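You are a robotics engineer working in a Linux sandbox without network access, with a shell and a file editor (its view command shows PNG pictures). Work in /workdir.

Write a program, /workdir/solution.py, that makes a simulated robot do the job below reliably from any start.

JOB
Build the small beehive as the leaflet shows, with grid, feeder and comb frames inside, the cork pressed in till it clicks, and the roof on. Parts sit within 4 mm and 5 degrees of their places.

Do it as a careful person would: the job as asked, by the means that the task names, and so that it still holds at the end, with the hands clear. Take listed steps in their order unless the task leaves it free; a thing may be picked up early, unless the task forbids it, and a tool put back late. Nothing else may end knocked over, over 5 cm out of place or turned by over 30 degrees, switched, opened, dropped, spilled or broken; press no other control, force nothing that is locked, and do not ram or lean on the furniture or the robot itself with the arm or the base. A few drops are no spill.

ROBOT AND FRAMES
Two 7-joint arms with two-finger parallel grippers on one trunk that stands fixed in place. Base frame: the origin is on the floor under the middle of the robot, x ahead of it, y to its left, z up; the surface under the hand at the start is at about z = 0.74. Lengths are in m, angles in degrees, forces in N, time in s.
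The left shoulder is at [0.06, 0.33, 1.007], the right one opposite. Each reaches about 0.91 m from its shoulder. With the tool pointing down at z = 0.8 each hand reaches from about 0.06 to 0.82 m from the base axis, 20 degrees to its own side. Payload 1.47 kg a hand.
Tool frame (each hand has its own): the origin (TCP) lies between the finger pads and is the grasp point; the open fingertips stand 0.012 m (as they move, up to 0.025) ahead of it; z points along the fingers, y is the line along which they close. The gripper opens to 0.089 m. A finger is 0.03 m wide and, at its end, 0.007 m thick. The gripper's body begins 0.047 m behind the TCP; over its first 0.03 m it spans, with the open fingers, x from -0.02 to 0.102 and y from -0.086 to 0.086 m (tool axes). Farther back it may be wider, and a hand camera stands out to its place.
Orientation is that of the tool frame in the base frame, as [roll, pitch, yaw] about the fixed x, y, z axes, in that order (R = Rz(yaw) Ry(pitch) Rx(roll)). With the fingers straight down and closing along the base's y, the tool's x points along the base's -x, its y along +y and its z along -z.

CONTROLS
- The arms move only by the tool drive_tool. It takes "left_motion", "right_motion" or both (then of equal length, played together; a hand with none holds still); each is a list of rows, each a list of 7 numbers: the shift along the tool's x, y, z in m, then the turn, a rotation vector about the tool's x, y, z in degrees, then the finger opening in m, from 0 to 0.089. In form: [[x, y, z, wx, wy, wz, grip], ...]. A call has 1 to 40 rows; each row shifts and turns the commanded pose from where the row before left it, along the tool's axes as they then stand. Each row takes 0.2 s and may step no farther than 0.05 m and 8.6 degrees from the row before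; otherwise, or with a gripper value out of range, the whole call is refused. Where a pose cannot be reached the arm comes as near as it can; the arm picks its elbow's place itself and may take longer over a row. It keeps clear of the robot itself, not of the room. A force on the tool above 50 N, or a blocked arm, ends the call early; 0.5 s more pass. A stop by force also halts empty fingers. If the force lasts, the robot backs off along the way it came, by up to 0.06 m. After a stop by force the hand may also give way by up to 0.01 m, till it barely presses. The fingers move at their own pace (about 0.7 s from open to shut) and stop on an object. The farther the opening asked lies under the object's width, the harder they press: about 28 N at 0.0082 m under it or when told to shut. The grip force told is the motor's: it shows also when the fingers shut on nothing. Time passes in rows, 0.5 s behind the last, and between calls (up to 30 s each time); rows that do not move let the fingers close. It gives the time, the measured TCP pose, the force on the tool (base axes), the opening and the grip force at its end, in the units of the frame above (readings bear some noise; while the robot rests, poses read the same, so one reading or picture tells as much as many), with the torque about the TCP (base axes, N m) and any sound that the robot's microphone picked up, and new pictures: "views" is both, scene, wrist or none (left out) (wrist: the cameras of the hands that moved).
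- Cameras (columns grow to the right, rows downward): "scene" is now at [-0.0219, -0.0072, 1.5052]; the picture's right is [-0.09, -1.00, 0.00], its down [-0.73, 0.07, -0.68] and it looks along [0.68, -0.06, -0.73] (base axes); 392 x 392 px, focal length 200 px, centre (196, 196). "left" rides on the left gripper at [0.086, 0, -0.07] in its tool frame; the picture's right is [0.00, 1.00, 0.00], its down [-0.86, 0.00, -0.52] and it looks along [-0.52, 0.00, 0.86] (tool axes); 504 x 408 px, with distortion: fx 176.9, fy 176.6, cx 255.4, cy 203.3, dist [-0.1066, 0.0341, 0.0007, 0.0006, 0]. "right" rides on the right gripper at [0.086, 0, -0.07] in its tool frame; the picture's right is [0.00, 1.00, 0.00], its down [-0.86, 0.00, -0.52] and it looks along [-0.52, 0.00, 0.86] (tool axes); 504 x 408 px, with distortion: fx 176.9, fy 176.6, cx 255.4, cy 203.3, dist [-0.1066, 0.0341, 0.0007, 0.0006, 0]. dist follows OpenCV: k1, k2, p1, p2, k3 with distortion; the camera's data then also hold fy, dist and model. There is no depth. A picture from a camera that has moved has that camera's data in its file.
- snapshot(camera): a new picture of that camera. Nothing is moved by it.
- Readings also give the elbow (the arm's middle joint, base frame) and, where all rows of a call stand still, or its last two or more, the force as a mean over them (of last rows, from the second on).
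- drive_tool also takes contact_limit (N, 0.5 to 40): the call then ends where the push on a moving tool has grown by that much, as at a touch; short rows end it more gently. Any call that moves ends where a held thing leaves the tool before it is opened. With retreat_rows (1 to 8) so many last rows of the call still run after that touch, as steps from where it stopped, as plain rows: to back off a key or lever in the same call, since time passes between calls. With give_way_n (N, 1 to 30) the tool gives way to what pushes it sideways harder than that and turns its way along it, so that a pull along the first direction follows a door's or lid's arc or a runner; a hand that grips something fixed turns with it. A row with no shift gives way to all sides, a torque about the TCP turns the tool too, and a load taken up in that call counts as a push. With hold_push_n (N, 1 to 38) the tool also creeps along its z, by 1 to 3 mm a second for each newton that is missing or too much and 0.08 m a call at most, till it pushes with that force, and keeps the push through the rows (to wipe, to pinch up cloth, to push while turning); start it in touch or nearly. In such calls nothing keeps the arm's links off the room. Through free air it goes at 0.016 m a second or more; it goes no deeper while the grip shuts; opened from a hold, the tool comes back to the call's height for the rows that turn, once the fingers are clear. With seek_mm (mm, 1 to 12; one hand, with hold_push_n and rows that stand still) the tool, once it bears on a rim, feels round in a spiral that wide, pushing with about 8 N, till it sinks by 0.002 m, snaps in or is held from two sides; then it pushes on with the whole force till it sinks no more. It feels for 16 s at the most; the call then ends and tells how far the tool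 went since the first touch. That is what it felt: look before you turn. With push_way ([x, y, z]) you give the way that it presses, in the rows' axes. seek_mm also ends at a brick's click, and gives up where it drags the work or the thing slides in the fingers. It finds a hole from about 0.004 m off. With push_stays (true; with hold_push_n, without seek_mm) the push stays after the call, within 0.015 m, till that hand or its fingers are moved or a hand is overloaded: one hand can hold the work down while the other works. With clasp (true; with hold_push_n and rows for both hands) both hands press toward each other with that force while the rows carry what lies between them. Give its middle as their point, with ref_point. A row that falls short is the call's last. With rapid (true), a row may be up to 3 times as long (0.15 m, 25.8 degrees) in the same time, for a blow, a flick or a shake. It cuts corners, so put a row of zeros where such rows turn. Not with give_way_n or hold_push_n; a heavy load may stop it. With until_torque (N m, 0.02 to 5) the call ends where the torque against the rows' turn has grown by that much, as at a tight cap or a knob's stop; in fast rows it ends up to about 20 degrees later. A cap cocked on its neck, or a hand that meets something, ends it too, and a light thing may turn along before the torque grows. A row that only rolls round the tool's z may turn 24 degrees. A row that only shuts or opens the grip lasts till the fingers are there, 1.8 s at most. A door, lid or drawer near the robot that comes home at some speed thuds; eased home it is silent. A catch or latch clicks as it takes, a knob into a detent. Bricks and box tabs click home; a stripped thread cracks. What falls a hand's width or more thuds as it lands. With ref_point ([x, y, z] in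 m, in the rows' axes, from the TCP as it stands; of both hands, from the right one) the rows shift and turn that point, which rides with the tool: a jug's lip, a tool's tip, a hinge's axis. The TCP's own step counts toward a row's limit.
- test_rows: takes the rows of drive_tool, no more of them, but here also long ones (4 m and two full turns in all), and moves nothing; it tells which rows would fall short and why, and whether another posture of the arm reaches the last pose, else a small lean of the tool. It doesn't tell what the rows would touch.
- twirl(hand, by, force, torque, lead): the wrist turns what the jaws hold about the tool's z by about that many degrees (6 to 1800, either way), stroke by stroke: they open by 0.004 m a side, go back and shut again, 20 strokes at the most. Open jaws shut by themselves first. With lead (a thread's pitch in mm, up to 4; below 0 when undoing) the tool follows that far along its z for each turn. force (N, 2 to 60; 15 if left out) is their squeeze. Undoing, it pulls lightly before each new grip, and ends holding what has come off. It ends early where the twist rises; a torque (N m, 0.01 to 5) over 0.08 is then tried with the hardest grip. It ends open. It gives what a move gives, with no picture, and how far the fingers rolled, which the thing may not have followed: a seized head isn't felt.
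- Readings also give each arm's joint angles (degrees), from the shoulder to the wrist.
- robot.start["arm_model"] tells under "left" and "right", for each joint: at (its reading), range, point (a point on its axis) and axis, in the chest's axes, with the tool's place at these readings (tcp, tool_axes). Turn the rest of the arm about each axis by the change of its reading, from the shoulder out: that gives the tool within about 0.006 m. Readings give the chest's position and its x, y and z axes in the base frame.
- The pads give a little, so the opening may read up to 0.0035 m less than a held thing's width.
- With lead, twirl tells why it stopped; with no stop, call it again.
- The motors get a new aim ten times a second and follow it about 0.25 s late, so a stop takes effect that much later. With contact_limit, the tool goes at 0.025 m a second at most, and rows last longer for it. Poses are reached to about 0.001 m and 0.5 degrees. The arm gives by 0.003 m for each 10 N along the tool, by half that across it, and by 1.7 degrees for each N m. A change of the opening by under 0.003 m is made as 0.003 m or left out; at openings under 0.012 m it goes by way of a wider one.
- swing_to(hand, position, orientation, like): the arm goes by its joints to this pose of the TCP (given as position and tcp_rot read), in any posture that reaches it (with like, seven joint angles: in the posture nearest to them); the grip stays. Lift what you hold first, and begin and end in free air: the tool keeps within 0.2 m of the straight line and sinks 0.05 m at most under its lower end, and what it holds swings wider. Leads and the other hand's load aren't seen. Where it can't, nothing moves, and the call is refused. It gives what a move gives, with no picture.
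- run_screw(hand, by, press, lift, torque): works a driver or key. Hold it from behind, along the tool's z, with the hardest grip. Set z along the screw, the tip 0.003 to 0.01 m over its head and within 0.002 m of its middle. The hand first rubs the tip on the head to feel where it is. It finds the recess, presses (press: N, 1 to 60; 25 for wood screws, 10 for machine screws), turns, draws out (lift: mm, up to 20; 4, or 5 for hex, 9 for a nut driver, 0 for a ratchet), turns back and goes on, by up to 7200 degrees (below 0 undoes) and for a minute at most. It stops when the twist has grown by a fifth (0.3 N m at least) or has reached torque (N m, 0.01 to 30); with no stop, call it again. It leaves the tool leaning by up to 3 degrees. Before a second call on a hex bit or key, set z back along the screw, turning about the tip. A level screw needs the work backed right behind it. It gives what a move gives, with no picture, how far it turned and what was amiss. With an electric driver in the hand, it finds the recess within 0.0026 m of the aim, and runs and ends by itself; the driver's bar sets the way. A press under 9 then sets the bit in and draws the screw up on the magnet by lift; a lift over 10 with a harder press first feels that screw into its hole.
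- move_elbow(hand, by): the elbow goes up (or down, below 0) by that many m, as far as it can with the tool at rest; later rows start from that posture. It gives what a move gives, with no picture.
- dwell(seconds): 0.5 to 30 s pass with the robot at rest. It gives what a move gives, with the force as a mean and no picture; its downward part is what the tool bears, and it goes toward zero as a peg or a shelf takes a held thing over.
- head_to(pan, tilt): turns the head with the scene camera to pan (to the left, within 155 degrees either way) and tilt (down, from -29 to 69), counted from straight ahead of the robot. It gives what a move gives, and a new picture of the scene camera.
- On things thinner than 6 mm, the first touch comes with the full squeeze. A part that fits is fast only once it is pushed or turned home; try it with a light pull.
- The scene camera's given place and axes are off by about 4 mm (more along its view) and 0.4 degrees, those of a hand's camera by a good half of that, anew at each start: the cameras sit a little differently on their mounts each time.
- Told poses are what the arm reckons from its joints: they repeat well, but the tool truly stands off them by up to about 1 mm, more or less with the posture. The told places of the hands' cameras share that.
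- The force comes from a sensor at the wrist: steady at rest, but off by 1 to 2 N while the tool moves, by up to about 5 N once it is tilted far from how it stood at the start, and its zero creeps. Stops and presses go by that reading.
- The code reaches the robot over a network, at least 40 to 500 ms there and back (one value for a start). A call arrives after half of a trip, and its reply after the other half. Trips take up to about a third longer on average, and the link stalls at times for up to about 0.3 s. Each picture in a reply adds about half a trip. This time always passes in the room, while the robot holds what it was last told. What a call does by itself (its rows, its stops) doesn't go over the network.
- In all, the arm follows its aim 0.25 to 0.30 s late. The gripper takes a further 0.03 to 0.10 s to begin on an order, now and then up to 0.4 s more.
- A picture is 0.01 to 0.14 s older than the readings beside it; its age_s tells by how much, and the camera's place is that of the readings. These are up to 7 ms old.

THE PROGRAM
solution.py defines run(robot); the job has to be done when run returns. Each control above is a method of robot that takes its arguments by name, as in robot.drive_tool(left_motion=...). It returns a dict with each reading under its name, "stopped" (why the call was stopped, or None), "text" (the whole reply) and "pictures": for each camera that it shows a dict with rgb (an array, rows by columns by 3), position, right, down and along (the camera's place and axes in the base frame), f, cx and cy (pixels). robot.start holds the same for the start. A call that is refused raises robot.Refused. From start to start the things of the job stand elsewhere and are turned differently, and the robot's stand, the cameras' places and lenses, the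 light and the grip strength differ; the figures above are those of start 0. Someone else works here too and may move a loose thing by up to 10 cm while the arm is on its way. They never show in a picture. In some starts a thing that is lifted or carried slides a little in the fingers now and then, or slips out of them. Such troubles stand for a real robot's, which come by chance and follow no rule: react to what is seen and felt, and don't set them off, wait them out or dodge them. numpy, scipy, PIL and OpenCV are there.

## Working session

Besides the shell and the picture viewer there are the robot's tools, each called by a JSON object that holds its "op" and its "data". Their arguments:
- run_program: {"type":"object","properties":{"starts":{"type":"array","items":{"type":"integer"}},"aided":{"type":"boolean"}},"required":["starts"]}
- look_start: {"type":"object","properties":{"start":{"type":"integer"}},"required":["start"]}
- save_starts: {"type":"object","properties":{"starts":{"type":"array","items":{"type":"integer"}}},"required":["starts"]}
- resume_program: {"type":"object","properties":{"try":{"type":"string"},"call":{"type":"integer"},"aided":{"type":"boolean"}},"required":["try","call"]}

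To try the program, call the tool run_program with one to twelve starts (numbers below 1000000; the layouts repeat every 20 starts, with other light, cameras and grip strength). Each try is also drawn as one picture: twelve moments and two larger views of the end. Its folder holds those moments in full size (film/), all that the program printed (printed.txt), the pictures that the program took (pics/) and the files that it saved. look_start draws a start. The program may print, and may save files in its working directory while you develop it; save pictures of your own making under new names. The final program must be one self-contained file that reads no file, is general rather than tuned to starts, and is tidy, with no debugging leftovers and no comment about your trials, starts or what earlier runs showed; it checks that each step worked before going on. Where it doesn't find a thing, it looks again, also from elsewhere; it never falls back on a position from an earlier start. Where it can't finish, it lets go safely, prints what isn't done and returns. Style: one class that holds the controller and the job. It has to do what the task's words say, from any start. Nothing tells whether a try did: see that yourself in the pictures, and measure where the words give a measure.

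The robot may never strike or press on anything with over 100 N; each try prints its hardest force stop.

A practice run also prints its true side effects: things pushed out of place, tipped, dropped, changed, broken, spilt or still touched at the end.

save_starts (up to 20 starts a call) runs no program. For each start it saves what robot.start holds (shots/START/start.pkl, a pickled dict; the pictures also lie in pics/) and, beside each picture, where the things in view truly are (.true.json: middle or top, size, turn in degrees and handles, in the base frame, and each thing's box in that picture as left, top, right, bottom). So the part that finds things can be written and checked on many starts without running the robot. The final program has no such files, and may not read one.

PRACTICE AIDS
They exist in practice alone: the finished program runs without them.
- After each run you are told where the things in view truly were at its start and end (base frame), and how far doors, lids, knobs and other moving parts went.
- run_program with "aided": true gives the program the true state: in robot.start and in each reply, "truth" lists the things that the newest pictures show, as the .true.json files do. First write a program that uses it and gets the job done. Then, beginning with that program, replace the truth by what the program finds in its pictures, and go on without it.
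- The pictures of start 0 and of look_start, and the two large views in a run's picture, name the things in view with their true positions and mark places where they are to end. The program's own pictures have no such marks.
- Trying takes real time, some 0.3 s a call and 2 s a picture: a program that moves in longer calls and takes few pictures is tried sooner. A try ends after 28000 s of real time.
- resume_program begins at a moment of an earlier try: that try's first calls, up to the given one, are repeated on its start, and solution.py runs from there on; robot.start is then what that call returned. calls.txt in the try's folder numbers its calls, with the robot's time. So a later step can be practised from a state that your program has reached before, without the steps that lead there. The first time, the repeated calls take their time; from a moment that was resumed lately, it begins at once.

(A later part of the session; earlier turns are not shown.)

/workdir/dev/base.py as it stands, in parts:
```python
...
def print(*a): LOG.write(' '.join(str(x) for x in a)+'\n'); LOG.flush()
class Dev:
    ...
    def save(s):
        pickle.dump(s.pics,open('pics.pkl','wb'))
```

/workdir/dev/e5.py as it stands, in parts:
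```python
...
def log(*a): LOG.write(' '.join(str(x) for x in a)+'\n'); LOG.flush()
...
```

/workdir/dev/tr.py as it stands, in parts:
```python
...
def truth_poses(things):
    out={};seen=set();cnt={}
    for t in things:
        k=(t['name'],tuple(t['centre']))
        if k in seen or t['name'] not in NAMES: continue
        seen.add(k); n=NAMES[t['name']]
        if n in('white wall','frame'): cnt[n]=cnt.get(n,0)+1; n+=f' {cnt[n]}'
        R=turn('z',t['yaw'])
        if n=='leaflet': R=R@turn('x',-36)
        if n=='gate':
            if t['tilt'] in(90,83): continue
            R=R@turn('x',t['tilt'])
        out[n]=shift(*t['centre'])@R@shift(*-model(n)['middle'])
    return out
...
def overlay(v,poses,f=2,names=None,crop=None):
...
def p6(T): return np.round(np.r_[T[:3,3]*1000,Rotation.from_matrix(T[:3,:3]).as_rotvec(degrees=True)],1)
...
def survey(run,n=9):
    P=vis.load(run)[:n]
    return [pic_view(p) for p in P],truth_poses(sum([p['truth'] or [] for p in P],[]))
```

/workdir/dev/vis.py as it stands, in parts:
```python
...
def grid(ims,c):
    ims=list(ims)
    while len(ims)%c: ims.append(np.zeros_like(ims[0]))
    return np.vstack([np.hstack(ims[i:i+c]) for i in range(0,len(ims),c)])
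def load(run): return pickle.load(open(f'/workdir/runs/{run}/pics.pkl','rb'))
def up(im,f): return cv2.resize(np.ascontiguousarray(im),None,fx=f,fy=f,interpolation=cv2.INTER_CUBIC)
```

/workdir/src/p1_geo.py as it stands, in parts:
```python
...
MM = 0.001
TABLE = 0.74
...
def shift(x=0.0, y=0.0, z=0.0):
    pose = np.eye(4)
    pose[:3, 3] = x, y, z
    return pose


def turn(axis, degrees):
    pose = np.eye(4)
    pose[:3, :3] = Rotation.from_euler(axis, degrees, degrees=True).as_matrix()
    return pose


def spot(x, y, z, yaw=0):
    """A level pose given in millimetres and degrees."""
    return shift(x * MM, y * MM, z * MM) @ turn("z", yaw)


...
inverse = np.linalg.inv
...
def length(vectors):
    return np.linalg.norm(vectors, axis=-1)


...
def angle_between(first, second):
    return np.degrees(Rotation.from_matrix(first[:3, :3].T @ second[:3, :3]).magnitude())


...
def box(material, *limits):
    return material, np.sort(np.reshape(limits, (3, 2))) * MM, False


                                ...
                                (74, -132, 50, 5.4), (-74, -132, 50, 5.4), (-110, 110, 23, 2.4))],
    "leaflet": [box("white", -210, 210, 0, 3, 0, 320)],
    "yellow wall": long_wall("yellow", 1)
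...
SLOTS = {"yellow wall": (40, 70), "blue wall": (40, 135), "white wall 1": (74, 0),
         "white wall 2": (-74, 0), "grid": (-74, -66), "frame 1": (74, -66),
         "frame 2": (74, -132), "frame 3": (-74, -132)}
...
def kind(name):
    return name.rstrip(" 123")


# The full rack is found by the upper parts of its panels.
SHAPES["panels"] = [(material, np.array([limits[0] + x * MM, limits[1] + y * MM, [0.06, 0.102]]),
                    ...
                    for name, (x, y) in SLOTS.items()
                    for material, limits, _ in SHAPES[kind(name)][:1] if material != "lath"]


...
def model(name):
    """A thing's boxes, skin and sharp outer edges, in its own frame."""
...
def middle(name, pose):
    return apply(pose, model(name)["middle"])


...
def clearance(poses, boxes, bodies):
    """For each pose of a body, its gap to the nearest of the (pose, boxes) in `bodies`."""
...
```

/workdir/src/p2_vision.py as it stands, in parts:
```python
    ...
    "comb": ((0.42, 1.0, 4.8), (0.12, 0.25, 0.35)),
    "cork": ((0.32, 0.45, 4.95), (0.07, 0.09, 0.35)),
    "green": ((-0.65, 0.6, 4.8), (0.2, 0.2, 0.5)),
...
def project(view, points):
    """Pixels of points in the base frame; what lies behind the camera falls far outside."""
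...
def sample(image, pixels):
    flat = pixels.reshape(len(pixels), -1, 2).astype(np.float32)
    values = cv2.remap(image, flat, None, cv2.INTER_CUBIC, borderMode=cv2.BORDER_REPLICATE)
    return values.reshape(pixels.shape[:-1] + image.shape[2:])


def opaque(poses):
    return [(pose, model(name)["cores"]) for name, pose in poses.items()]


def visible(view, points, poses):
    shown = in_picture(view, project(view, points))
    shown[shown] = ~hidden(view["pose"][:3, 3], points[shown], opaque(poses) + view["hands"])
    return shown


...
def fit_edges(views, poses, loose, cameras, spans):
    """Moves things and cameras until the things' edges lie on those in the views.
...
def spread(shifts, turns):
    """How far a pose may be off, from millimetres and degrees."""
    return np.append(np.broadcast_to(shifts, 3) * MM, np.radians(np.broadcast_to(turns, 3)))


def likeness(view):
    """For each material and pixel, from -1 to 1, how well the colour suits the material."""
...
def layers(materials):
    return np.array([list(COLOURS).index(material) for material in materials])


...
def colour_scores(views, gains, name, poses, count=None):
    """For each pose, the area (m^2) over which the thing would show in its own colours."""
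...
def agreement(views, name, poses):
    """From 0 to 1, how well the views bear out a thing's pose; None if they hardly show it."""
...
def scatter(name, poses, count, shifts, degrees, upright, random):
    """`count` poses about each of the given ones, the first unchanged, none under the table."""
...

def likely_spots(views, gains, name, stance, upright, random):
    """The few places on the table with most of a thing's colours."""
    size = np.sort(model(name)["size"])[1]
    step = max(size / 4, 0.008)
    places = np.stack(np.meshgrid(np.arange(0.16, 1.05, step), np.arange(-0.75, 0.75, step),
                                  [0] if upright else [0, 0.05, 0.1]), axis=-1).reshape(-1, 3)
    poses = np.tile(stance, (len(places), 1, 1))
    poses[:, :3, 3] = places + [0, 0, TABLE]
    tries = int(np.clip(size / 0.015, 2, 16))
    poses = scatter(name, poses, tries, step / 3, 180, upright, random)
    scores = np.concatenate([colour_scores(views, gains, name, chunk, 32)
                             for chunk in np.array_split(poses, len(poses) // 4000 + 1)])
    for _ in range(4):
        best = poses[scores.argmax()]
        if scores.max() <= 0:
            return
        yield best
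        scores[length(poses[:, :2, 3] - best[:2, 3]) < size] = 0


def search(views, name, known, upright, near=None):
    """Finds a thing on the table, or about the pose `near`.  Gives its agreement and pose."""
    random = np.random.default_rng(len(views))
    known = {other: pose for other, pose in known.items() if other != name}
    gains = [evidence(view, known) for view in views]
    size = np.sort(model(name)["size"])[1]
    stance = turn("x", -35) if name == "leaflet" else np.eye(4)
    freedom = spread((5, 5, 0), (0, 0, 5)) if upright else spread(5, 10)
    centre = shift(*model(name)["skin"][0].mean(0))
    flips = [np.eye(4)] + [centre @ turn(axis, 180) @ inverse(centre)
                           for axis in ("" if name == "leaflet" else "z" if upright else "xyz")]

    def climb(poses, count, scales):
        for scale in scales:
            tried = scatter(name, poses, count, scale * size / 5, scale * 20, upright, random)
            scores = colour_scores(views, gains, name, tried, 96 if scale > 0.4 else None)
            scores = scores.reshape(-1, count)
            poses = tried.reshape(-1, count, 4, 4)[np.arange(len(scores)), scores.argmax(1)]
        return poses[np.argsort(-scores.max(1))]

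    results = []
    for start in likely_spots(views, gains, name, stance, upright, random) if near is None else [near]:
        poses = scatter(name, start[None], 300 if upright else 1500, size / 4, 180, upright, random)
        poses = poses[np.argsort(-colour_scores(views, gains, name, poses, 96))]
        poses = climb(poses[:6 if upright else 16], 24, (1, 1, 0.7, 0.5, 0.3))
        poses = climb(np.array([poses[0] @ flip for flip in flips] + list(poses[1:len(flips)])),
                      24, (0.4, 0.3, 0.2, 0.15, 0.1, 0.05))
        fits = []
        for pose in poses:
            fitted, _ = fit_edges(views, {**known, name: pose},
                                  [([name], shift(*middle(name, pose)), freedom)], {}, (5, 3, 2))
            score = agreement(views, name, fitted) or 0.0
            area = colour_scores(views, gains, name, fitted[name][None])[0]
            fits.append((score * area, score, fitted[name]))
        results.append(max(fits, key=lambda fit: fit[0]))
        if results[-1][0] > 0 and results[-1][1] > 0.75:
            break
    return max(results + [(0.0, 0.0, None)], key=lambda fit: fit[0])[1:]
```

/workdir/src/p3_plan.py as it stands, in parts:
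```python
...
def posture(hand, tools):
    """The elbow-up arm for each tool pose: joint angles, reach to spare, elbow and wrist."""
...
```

View /workdir/view/a.png

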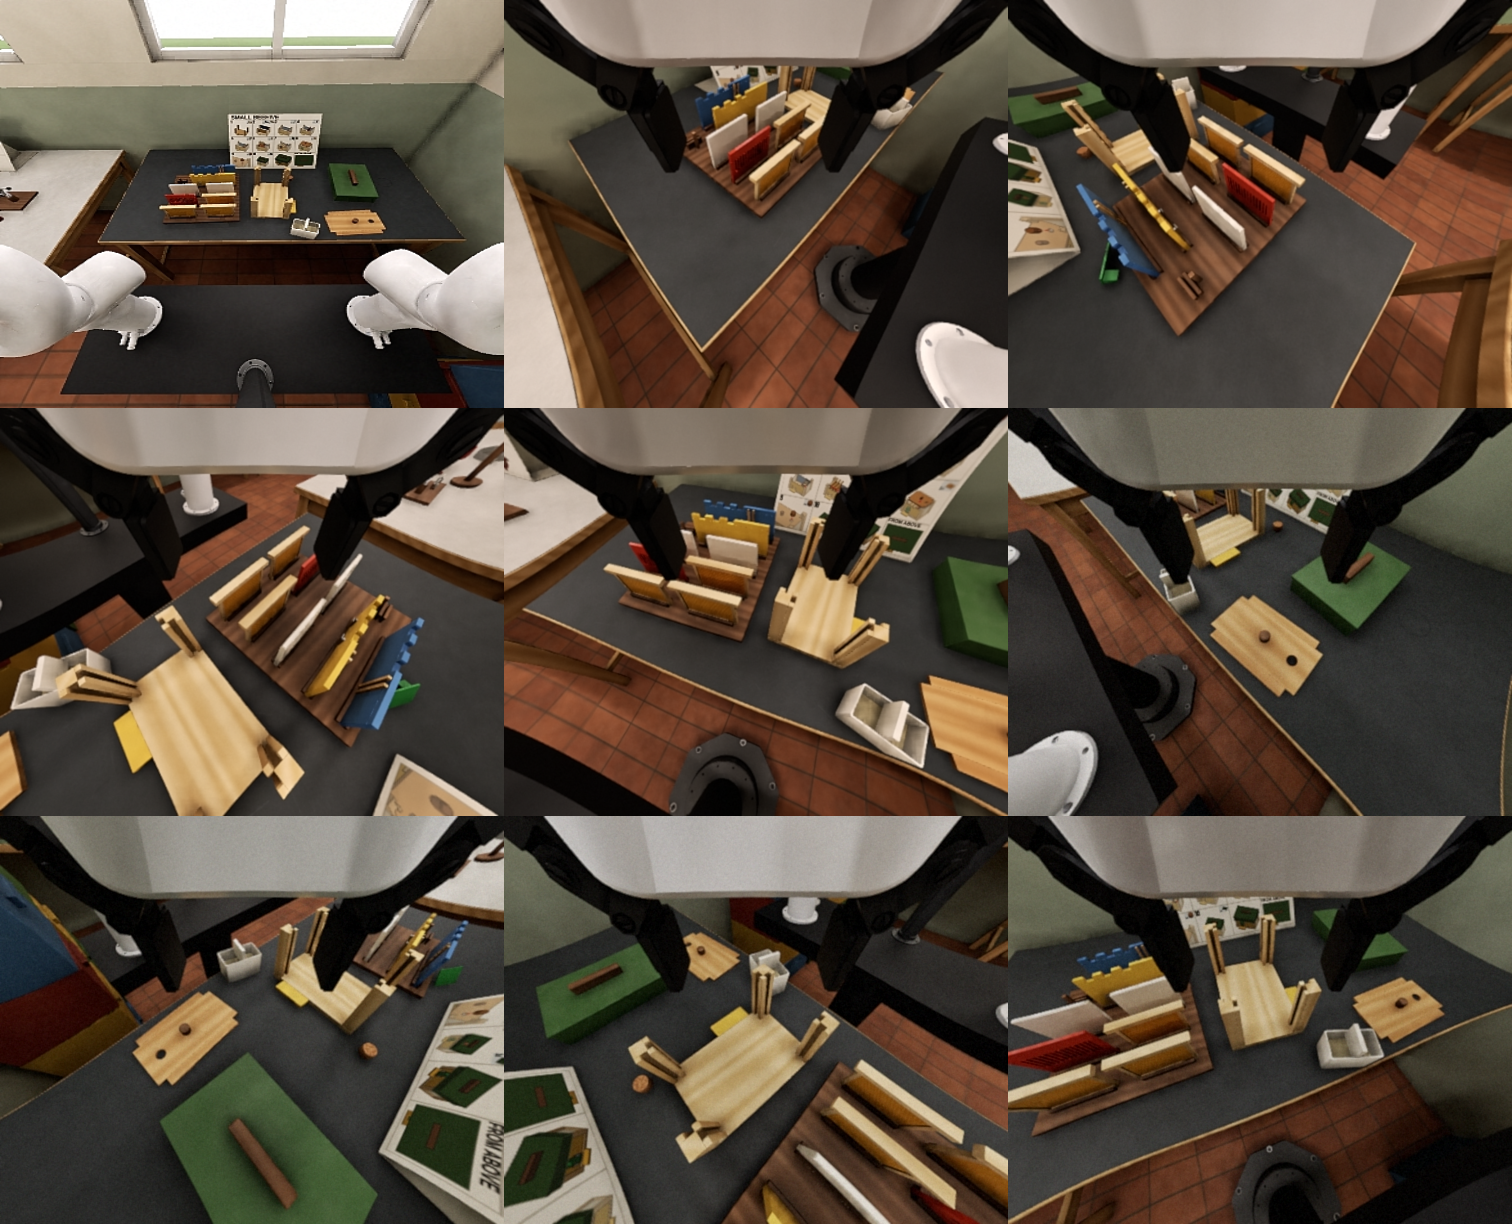

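```bash
cd /workdir/dev && export OMP_NUM_THREADS=1 OPENBLAS_NUM_THREADS=1
cat > t2.py <<'E'
from tr import *
for s in sys.argv[1:]:
    V,T=survey(s); K={}; line=f'{s}: '; t0=time.time()
    if 'rack' not in T: T['rack']=T['grid']@inverse(spot(-74,-66,15))
    T['panels']=T['rack']
    for n in ('hive','panels','leaflet','roof','cover','feeder','cork','gate'):
        t1=time.time()
        sc,P=search(V,n,K,n!='gate')
        if P is None: line+=f'{n} NONE | '; continue
        if n=='panels':
            K['rack']=P; K.update({k:P@spot(*v,15) for k,v in SLOTS.items()})
        else: K[n]=P
        if n=='hive':
            K,C=fit_edges(V,K,[(['hive'],P,spread((10,10,0),(0,0,5)))],{c:spread(3,0.4) for c in('left','right','scene')},(8,6,4,3,2,2))
            for v in V: v['pose']=v['pose']@C[v['camera']]
        line+=f'{n[:4]} {sc:.2f}'+(f' {length(middle(n,P)-middle(n,T[n]))*1000:.0f}/{angle_between(P,T[n]):.0f}' if n in T else '')+f' {time.time()-t1:.0f}s | '
    print(line,round(time.time()-t0),flush=True)
    K2,_=fit_edges(V,{**K,'leaflet':T['leaflet']},[(['leaflet'],T['leaflet'],spread(20,5))],{},(8,6,4,3,2,2)); print(p6(inverse(T['leaflet'])@K2['leaflet']),K2['leaflet'][2,3],agreement(V,'leaflet',K2))
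vis.save('a',vis.grid([cv2.resize(overlay(v,K2,2),(756,612)) for v in (V[0],V[2],V[4],V[6])],2))
E
(python3 t2.py 007_start2 007_start9 > /tmp/o1 &  python3 t2.py 007_start11 007_start4 007_start19; wait; cat /tmp/o1)
```

```text
007_start11: hive 0.84 1/1 2s | pane 0.75 2/0 2s | leaf 0.83 8/1 1s | roof 0.69 1/179 1s | cove 0.90 1/0 1s | feed 0.75 1/1 1s | cork 0.26 640/137 2s | gate NONE |  12
[ 0.4 -1.  -0.2  6.8 -0.1  0.1] 0.7448220033367693 0.9106699751861043
007_start4: hive 0.74 1/0 3s | pane 0.76 1/0 2s | leaf 0.66 16/1 1s | roof 0.71 3/0 2s | cove 0.84 1/0 1s | feed 0.77 1/180 1s | cork 0.72 64/132 2s | gate NONE |  13
[ 1.  -0.9 -1.1  7.  -0.1 -0.1] 0.7440942722194729 0.9102564102564102
007_start19: hive 0.67 3/1 2s | pane 0.69 2/1 2s | leaf 0.66 9/1 1s | roof 0.65 2/180 1s | cove 0.76 1/0 1s | feed 0.73 1/180 2s | cork 0.24 591/128 2s | gate 0.69 2/3 5s |  16
[ 0.3 -1.5 -1.4  6.   0.1 -0.2] 0.7442049026265445 0.91875
007_start2: hive 0.56 6/1 2s | pane 0.70 2/0 2s | leaf 0.69 12/1 1s | roof 0.61 5/0 1s | cove 0.63 4/1 1s | feed 0.76 0/179 1s | cork 0.16 699/45 2s | gate 0.78 3/179 3s |  14
[ 6.3  4.8 -1.1  6.2 -1.1  0.9] 0.7407402734887173 0.7467948717948718
007_start9: hive 0.73 2/1 2s | pane 0.28 546/107 2s | leaf 0.69 7/1 1s | roof 0.74 2/180 1s | cove 0.80 2/0 1s | feed 0.71 2/1 2s | cork 0.84 1/14 2s | gate 0.53 3s |  14
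[-1.4 -1.7 -0.8  6.3  0.1  0.1] 0.7447747228657324 0.8974358974358975
```

View /workdir/view/a.png

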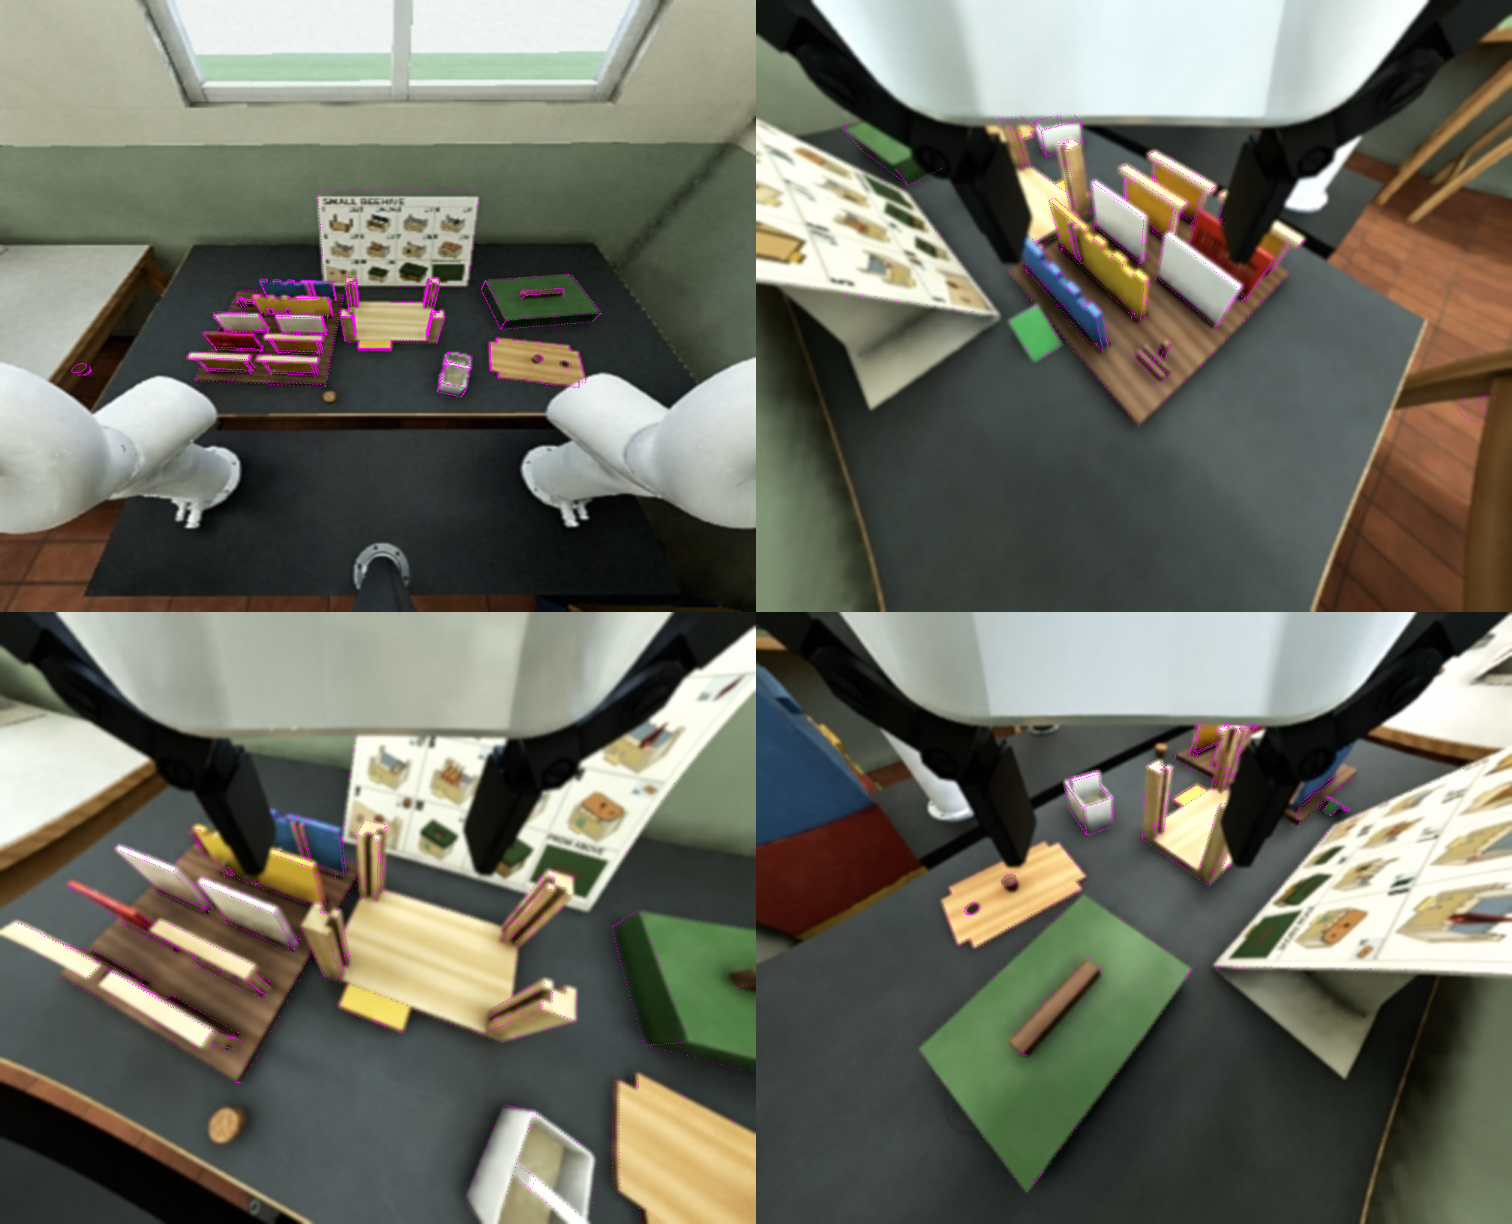

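```bash
cd /workdir/dev && export OMP_NUM_THREADS=1 OPENBLAS_NUM_THREADS=1 && cat > t3.py <<'E'
from tr import *
ims=[]
for s in (2,4,9,11,19):
    V,T=survey(f'007_start{s}'); T.pop('leaflet')
    if 'rack' not in T: T['rack']=T['grid']@inverse(spot(-74,-66,15))
    K,C=fit_edges(V,T,[([n],T[n],spread((1,1,0),(0,0,1))) for n in ('hive','rack','roof','cover','feeder','cork')],{c:spread(3,0.4) for c in('left','right','scene')},(8,6,4,3,2,2))
    for v in V: v['pose']=v['pose']@C[v['camera']]
    print(s,{c:p6(C[c]).tolist() for c in C},[round(agreement(V,n,K),2) for n in ('hive','rack','roof','cover','feeder','cork')])
    g=[t['centre'] for p in vis.load(f'007_start{s}') for t in p['truth'] if 'gate' in t['name']][0]
    for nm,pt in (('cork',K['cork'][:3,3]+[0,0,0.0245]),('green',np.array(g))):
      out=[]
      for v in V:
        u=project(v,pt); ok=visible(v,pt[None],{k:K[k] for k in K if k!='gate'})[0]
        im=cv2.getRectSubPix(v['image'],(40,40),tuple(map(float,np.clip(u,0,500)))); ims.append(vis.up(im.astype(np.uint8),3)*np.uint8(ok))
        if ok:
            l=np.log(im[19:21,19:21].mean((0,1))+12); out.append(f'{l[0]-l[1]:.2f},{l[1]-l[2]:.2f},{l.max():.1f}:{likeness(v)[layers([nm])[0],int(u[1]),int(u[0])]:.1f}')
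      print(' ',nm,' '.join(out))
vis.save('a',vis.grid(ims,9))
E
python3 t3.py
```

```text
2 {'left': [0.6, 1.5, -0.1, 0.1, 0.4, -0.6], 'right': [-1.5, -0.1, 5.0, 0.2, -0.2, -0.3], 'scene': [-0.2, 0.6, 0.3, -0.0, 0.0, 0.3]} [np.float64(0.85), np.float64(0.72), np.float64(0.68), np.float64(0.88), np.float64(0.78), np.float64(0.81)]
  cork 0.21,0.34,5.4:0.4 0.19,0.39,5.2:0.3 0.21,0.40,5.2:0.6 0.26,0.43,5.5:0.7 0.27,0.43,5.4:0.8 0.29,0.44,5.5:0.9 0.28,0.44,5.5:0.8
  green -0.72,0.63,5.3:1.0 -0.62,0.51,5.1:1.0 -0.75,0.63,5.1:1.0 -0.62,0.66,5.3:1.0
4 {'left': [0.9, -0.1, 1.2, -0.0, -0.2, 0.3], 'right': [0.4, 0.7, -2.5, -0.1, 0.2, 0.4], 'scene': [-1.4, 1.0, 0.4, -0.1, -0.4, 0.4]} [np.float64(0.89), np.float64(0.69), np.float64(0.69), np.float64(0.87), np.float64(0.77), np.float64(0.65)]
  cork 0.33,0.39,4.9:1.0 0.36,0.36,5.0:1.0 0.42,0.47,5.2:1.0 0.31,0.41,5.1:1.0 0.31,0.44,5.2:1.0 0.33,0.47,5.2:1.0
  green 0.01,0.01,2.7:-1.0 -0.88,0.83,4.5:1.0
9 {'left': [0.0, 1.3, 0.2, 0.2, 0.1, -0.6], 'right': [0.4, 1.5, -2.5, -0.2, 0.1, -0.7], 'scene': [-0.3, 0.7, 1.1, -0.0, -0.2, -0.4]} [np.float64(0.85), np.float64(0.68), np.float64(0.72), np.float64(0.85), np.float64(0.75), np.float64(0.83)]
  cork 0.27,0.30,5.0:1.0 0.18,0.41,5.2:0.2 0.25,0.44,5.2:0.8 0.26,0.45,5.2:0.9 0.25,0.43,5.2:0.8 0.29,0.44,5.4:0.9 0.32,0.47,5.3:1.0 0.29,0.44,5.4:1.0
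  green -0.20,0.12,3.2:-1.0 -0.59,0.50,4.8:1.0 -0.95,0.80,4.5:1.0 -0.83,0.80,4.7:1.0
11 {'left': [0.3, -0.7, -0.6, 0.1, -0.1, 0.1], 'right': [0.8, 0.4, -1.4, -0.2, -0.3, 0.1], 'scene': [0.3, -0.6, -3.2, 0.2, 0.0, -0.1]} [np.float64(0.88), np.float64(0.7), np.float64(0.69), np.float64(0.88), np.float64(0.74), np.float64(0.87)]
  cork 0.30,0.32,4.8:1.0 0.24,0.44,5.3:0.5 0.24,0.43,5.3:0.7 0.26,0.41,5.4:0.7 0.30,0.43,5.4:1.0 0.29,0.42,5.3:1.0 0.28,0.43,5.4:0.9
  green -0.45,0.49,4.2:-1.0 -0.04,0.01,2.6:-1.0 -0.98,0.82,4.8:1.0 -0.64,0.53,4.3:1.0 -0.61,0.70,4.8:1.0 -0.19,0.68,4.9:1.0 -0.93,0.82,4.8:1.0
19 {'left': [1.1, 1.9, -3.8, 0.2, -0.5, 0.3], 'right': [1.0, -3.0, -4.9, 0.0, -0.3, 0.1], 'scene': [-2.0, 0.5, -6.2, 0.1, -0.2, 0.4]} [np.float64(0.86), np.float64(0.72), np.float64(0.64), np.float64(0.83), np.float64(0.74), np.float64(0.87)]
  cork 0.26,0.41,5.2:1.0 0.23,0.40,5.5:0.4 0.21,0.40,5.4:0.4 0.23,0.36,5.5:0.6 0.26,0.35,5.4:0.9 0.26,0.40,5.4:0.7
  green -0.68,0.57,5.3:1.0 -0.82,0.67,5.1:1.0 -0.72,0.66,4.5:1.0
```

View /workdir/view/a.png

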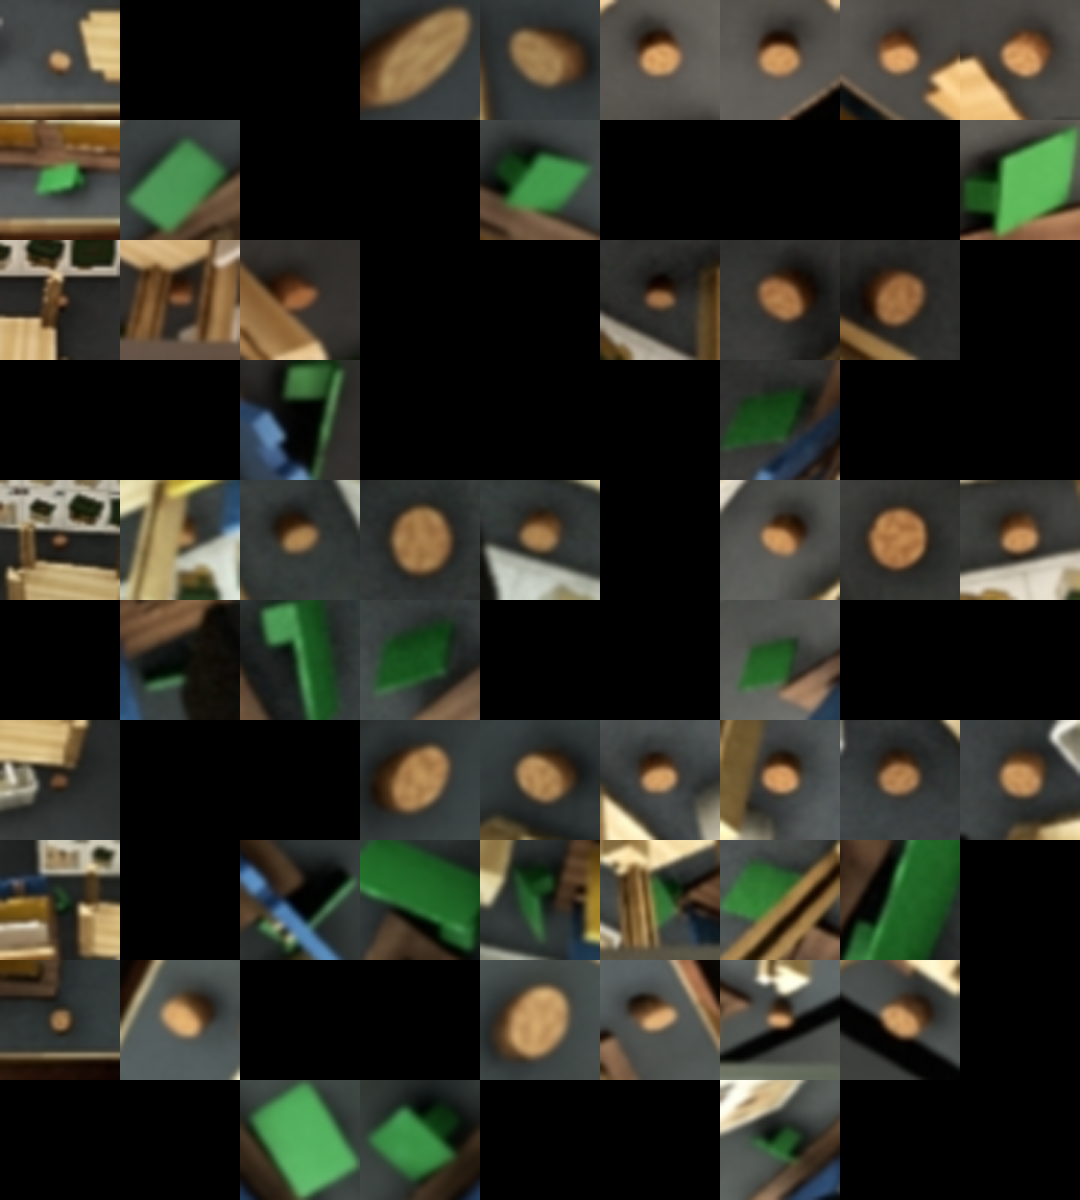

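```bash
cd /workdir/dev && export OMP_NUM_THREADS=1 OPENBLAS_NUM_THREADS=1 && cat > /workdir/dev/ed.py <<'E'
"""tiny edit helper: sub(file, old, new)"""
import re
def path(f): 
    import glob
    return glob.glob(f'/workdir/src/p{f}*.py')[0] if isinstance(f,int) else f
def sub(f,old,new):
    p=path(f); s=open(p).read()
    assert s.count(old)==1,(s.count(old),old)
    open(p,'w').write(s.replace(old,new))
def fun(f,name,new):
    """replace a function or method by name"""
    p=path(f); L=open(p).read().split('\n')
    i=[k for k,l in enumerate(L) if re.match(rf'\s{{0,4}}def {name}\(',l)]; assert len(i)==1,(name,i); i=i[0]
    ind=len(L[i])-len(L[i].lstrip()); j=i+1
    while j<len(L) and (not L[j].strip() or len(L[j])-len(L[j].lstrip())>ind): j+=1
    if new:
        while not L[j-1].strip(): j-=1
    open(p,'w').write('\n'.join(L[:i]+(new.strip('\n').split('\n') if new else [])+L[j:]))
E
python3 - <<'E'
from ed import *
sub(1,'"leaflet": [box("white", -210, 210, 0, 3, 0, 320)]','"leaflet": [box("white", -210, 210, -3, 0, 3, 304)]')
sub(2,'"cork": ((0.32, 0.45, 4.95), (0.07, 0.09, 0.35))','"cork": ((0.3, 0.43, 5.0), (0.08, 0.09, 0.5))')
sub(2,'turn("x", -35)','turn("x", -30)')
fun(2,'likely_spots','''
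def likely_spots(views, gains, name, stance, upright, random):
    """The few places on the table with most of a thing's colours about them."""
    size = np.sort(model(name)["size"])[1]
    step = max(size / 4, 0.008)
    places = np.stack(np.meshgrid(np.arange(0.16, 1.05, step), np.arange(-0.7, 0.7, step),
                                  [0] if upright else [0, 0.05, 0.1]), axis=-1).reshape(-1, 3)
    poses = np.tile(stance, (len(places), 1, 1))
    poses[:, :3, 3] = places + [0, 0, TABLE]
    tries = int(np.clip(size / 0.015, 1, 16))
    tried = scatter(name, poses, tries, 0, 180, upright, random)
    gains = [np.maximum(gain, -0.25) for gain in gains]
    scores = np.concatenate([colour_scores(views, gains, name, chunk, 32)
                             for chunk in np.array_split(tried, len(tried) // 4000 + 1)])
    scores = scores.reshape(-1, tries).mean(1)
    for _ in range(8):
        best = poses[scores.argmax()]
        if scores.max() <= 0:
            return
        yield best
        scores[length(poses[:, :2, 3] - best[:2, 3]) < max(size, 0.05)] = 0
''')
sub(2,'''            area = colour_scores(views, gains, name, fitted[name][None])[0]
            fits.append((score * area, score, fitted[name]))
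        results.append(max(fits, key=lambda fit: fit[0]))
        if results[-1][0] > 0 and results[-1][1] > 0.75:
            break
    return max(results + [(0.0, 0.0, None)], key=lambda fit: fit[0])[1:]''','''            area = colour_scores(views, gains, name, fitted[name][None])[0]
            if (score ** 3 * area > best[0]
                    and clearance(fitted[name], model(name)["cores"], opaque(known))[0] > -4 * MM):
                best = score ** 3 * area, score, fitted[name]
        if best[1] > 0.65:
            break
    return best[1:]''')
sub(2,'''        fits = []
''','')
sub(2,'    results = []\n','    best = 0.0, 0.0, None\n')
sub('tr.py',"R=R@turn('x',-36)","R=R@shift(0,-0.018,0)@turn('x',-30)")
sub('t2.py',"    K2,_=fit_edges(V,{**K,'leaflet':T['leaflet']},[(['leaflet'],T['leaflet'],spread(20,5))],{},(8,6,4,3,2,2)); print(p6(inverse(T['leaflet'])@K2['leaflet']),K2['leaflet'][2,3],agreement(V,'leaflet',K2))","    K2=K; print('   gate',p6(K['gate']@shift(*model('gate')['middle'])),np.degrees(np.arccos(K['gate'][2,2])).round()) if 'gate' in K else 0")
E
(python3 t2.py 007_start2 007_start9 > /tmp/o1 &  python3 t2.py 007_start11 007_start4 007_start19; wait; cat /tmp/o1)
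```

```text
007_start11: hive 0.84 1/1 2s | pane 0.75 2/0 2s | leaf 0.80 10/0 1s | roof 0.69 1/179 1s | cove 0.90 1/0 1s | feed 0.76 1/1 1s | cork 0.27 640/134 3s | gate 0.71 3s |  14
   gate [729.6  61.6 752.6 104.1 -12.4 -92. ] 90.0
007_start4: hive 0.74 1/0 2s | pane 0.14 714/113 3s | leaf 0.61 940/89 2s | roof 0.71 3/0 1s | cove 0.84 1/0 1s | feed 0.76 1/180 1s | cork 0.44 265/143 3s | gate NONE |  14
007_start19: hive 0.67 2/1 5s | pane 0.69 2/1 2s | leaf 0.97 3/0 1s | roof 0.65 2/180 2s | cove 0.76 1/0 1s | feed 0.73 1/180 1s | cork 0.85 2/63 1s | gate 0.66 2/3 2s |  15
   gate [640.3 221.4 744.6  66.   -2.5  -9.9] 66.0
007_start2: hive 0.57 3/2 6s | pane 0.72 2/0 1s | leaf 0.51 930/89 2s | roof 0.66 2/1 1s | cove 0.87 1/0 1s | feed 0.78 2/179 1s | cork 0.16 727/28 3s | gate 0.92 3/0 3s |  18
   gate [468.6 219.4 746.1  65.6  -2.7  -3.5] 66.0
007_start9: hive 0.73 2/1 2s | pane 0.37 631/89 3s | leaf 0.69 5/1 1s | roof 0.74 2/180 1s | cove 0.80 2/0 1s | feed 0.71 2/1 1s | cork 0.85 1/157 2s | gate 0.51 3s |  14
   gate [ 693.3  346.1  755.2  -78.1  -89.9 -110.5] 93.0
```

```bash
cd /workdir/dev && export OMP_NUM_THREADS=1 OPENBLAS_NUM_THREADS=1 && python3 - <<'E'
from ed import *
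sub(1,'''if material != "lath"]''','''
                    if material in ("blue", "yellow", "red")]''')
sub(1,'SHAPES[kind(name)][:1] \n','SHAPES[kind(name)][:1]\n')
sub(1,'upper parts of its panels','upper parts of its coloured panels')
fun(2,'likely_spots','''
def table_places(views, gains, step):
    """A grid of points over as much of the table as the views show."""
    grid = np.stack(np.meshgrid(np.arange(0.18, 1.1, step), np.arange(-0.8, 0.8, step), [TABLE]),
                    axis=-1)[:, :, 0]
    votes = sum(sample(gain[layers(["table"])[0]].astype(np.float32), project(view, grid))
                for view, gain in zip(views, gains))
    bare = cv2.morphologyEx(np.uint8(votes > 0.5), cv2.MORPH_OPEN,
                            np.ones((int(0.05 / step) | 1,) * 2))
    if bare.any():
        cv2.fillConvexPoly(bare, cv2.convexHull(cv2.findNonZero(bare)), 1)
    return grid[bare > 0]


def likely_spots(views, gains, name, upright, random):
    """The few places on the table with most of a thing's colours about them."""
    size = np.sort(model(name)["size"])[1]
    places = table_places(views, gains, np.clip(size / 4, 0.008, 0.025))
    poses = np.tile(turn("x", -30 if name == "leaflet" else 0), (len(places), 1, 1))
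    poses[:, :3, 3] = places
    if not upright:
        poses = np.vstack([shift(z=height) @ poses for height in (0, 0.05, 0.1)])
    tries = int(np.clip(size / 0.012, 1, 16))
    tried = scatter(name, poses, tries, 0, 180, upright, random)
    scores = np.concatenate([colour_scores(views, gains, name, chunk, 32)
                             for chunk in np.array_split(tried, len(tried) // 4000 + 1)])
    scores = scores.reshape(-1, tries).mean(1)
    for _ in range(6):
        best = poses[scores.argmax()]
        yield best
        scores[length(poses[:, :2, 3] - best[:2, 3]) < max(0.7 * size, 0.05)] = -1
''')
sub(2,'''    stance = turn("x", -30) if name == "leaflet" else np.eye(4)
''','''    lenient = [np.maximum(gain, -0.1) for gain in gains]
''')
sub(2,'''likely_spots(views, gains, name, stance, upright, random) if near is None else [near]:
        poses = scatter(name, start[None], 300 if upright else 1500, size / 4, 180, upright, random)
        poses = poses[np.argsort(-colour_scores(views, gains, name, poses, 96))]
        poses = climb(poses[:6 if upright else 16], 24, (1, 1, 0.7, 0.5, 0.3))''','''likely_spots(views, lenient, name, upright, random) if near is None else [near]:
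        poses = scatter(name, start[None], 1500, size / 4, 180, upright, random)
        poses = poses[np.argsort(-colour_scores(views, lenient, name, poses, 96))]
        poses = climb(poses[:6 if upright else 16], 24, (1, 1, 0.7, 0.5, 0.3))''')
sub(2,'''            scores = colour_scores(views, gains, name, tried, 96 if scale > 0.4 else None)
            scores = scores.reshape(-1, count)''','''            scores = (colour_scores(views, lenient, name, tried, 96) if scale > 0.5
                      else colour_scores(views, gains, name, tried)).reshape(-1, count)''')
E
(python3 t2.py 007_start2 007_start9 > /tmp/o1 &  python3 t2.py 007_start11 007_start4 007_start19; wait; cat /tmp/o1)
```

```text
007_start11: hive 0.84 1/1 2s | pane 0.72 2/0 1s | leaf 0.82 7/0 1s | roof 0.69 1/179 1s | cove 0.90 1/0 1s | feed 0.75 1/1 1s | cork 0.87 1/99 1s | gate 0.71 3s |  12
   gate [729.6  61.5 752.7 103.5 -12.2 -92.5] 89.0
007_start4: hive 0.74 1/0 2s | pane 0.73 1/0 1s | leaf 0.74 10/0 1s | roof 0.70 3/0 1s | cove 0.84 1/0 1s | feed 0.77 1/180 1s | cork 0.68 1/128 1s | gate 0.72 3s |  12
   gate [ 799.7  185.1  755.2  -85.2  -89.3 -115.4] 93.0
007_start19: hive 0.67 2/1 3s | pane 0.64 2/0 3s | leaf 0.97 3/0 1s | roof 0.65 2/180 3s | cove 0.76 1/0 1s | feed 0.73 1/180 1s | cork 0.84 2/62 1s | gate 0.69 2/3 3s |  18
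   gate [640.4 221.4 744.5  66.5  -3.   -9.7] 66.0
007_start2: hive 0.57 3/3 6s | pane 0.70 1/1 1s | leaf 0.65 10/1 2s | roof 0.67 2/1 1s | cove 0.87 1/0 1s | feed 0.78 3/179 1s | cork 0.80 1/157 1s | gate 0.92 3/0 3s |  17
   gate [468.6 219.4 746.   65.6  -2.4  -3.6] 66.0
007_start9: hive 0.73 2/1 2s | pane 0.63 3/1 3s | leaf 0.75 8/0 1s | roof 0.74 2/180 1s | cove 0.80 2/0 1s | feed 0.71 2/1 1s | cork 0.85 1/155 1s | gate 0.77 3s |  15
   gate [ 691.8  347.4  754.2  -79.3  -84.6 -109.1] 91.0
```

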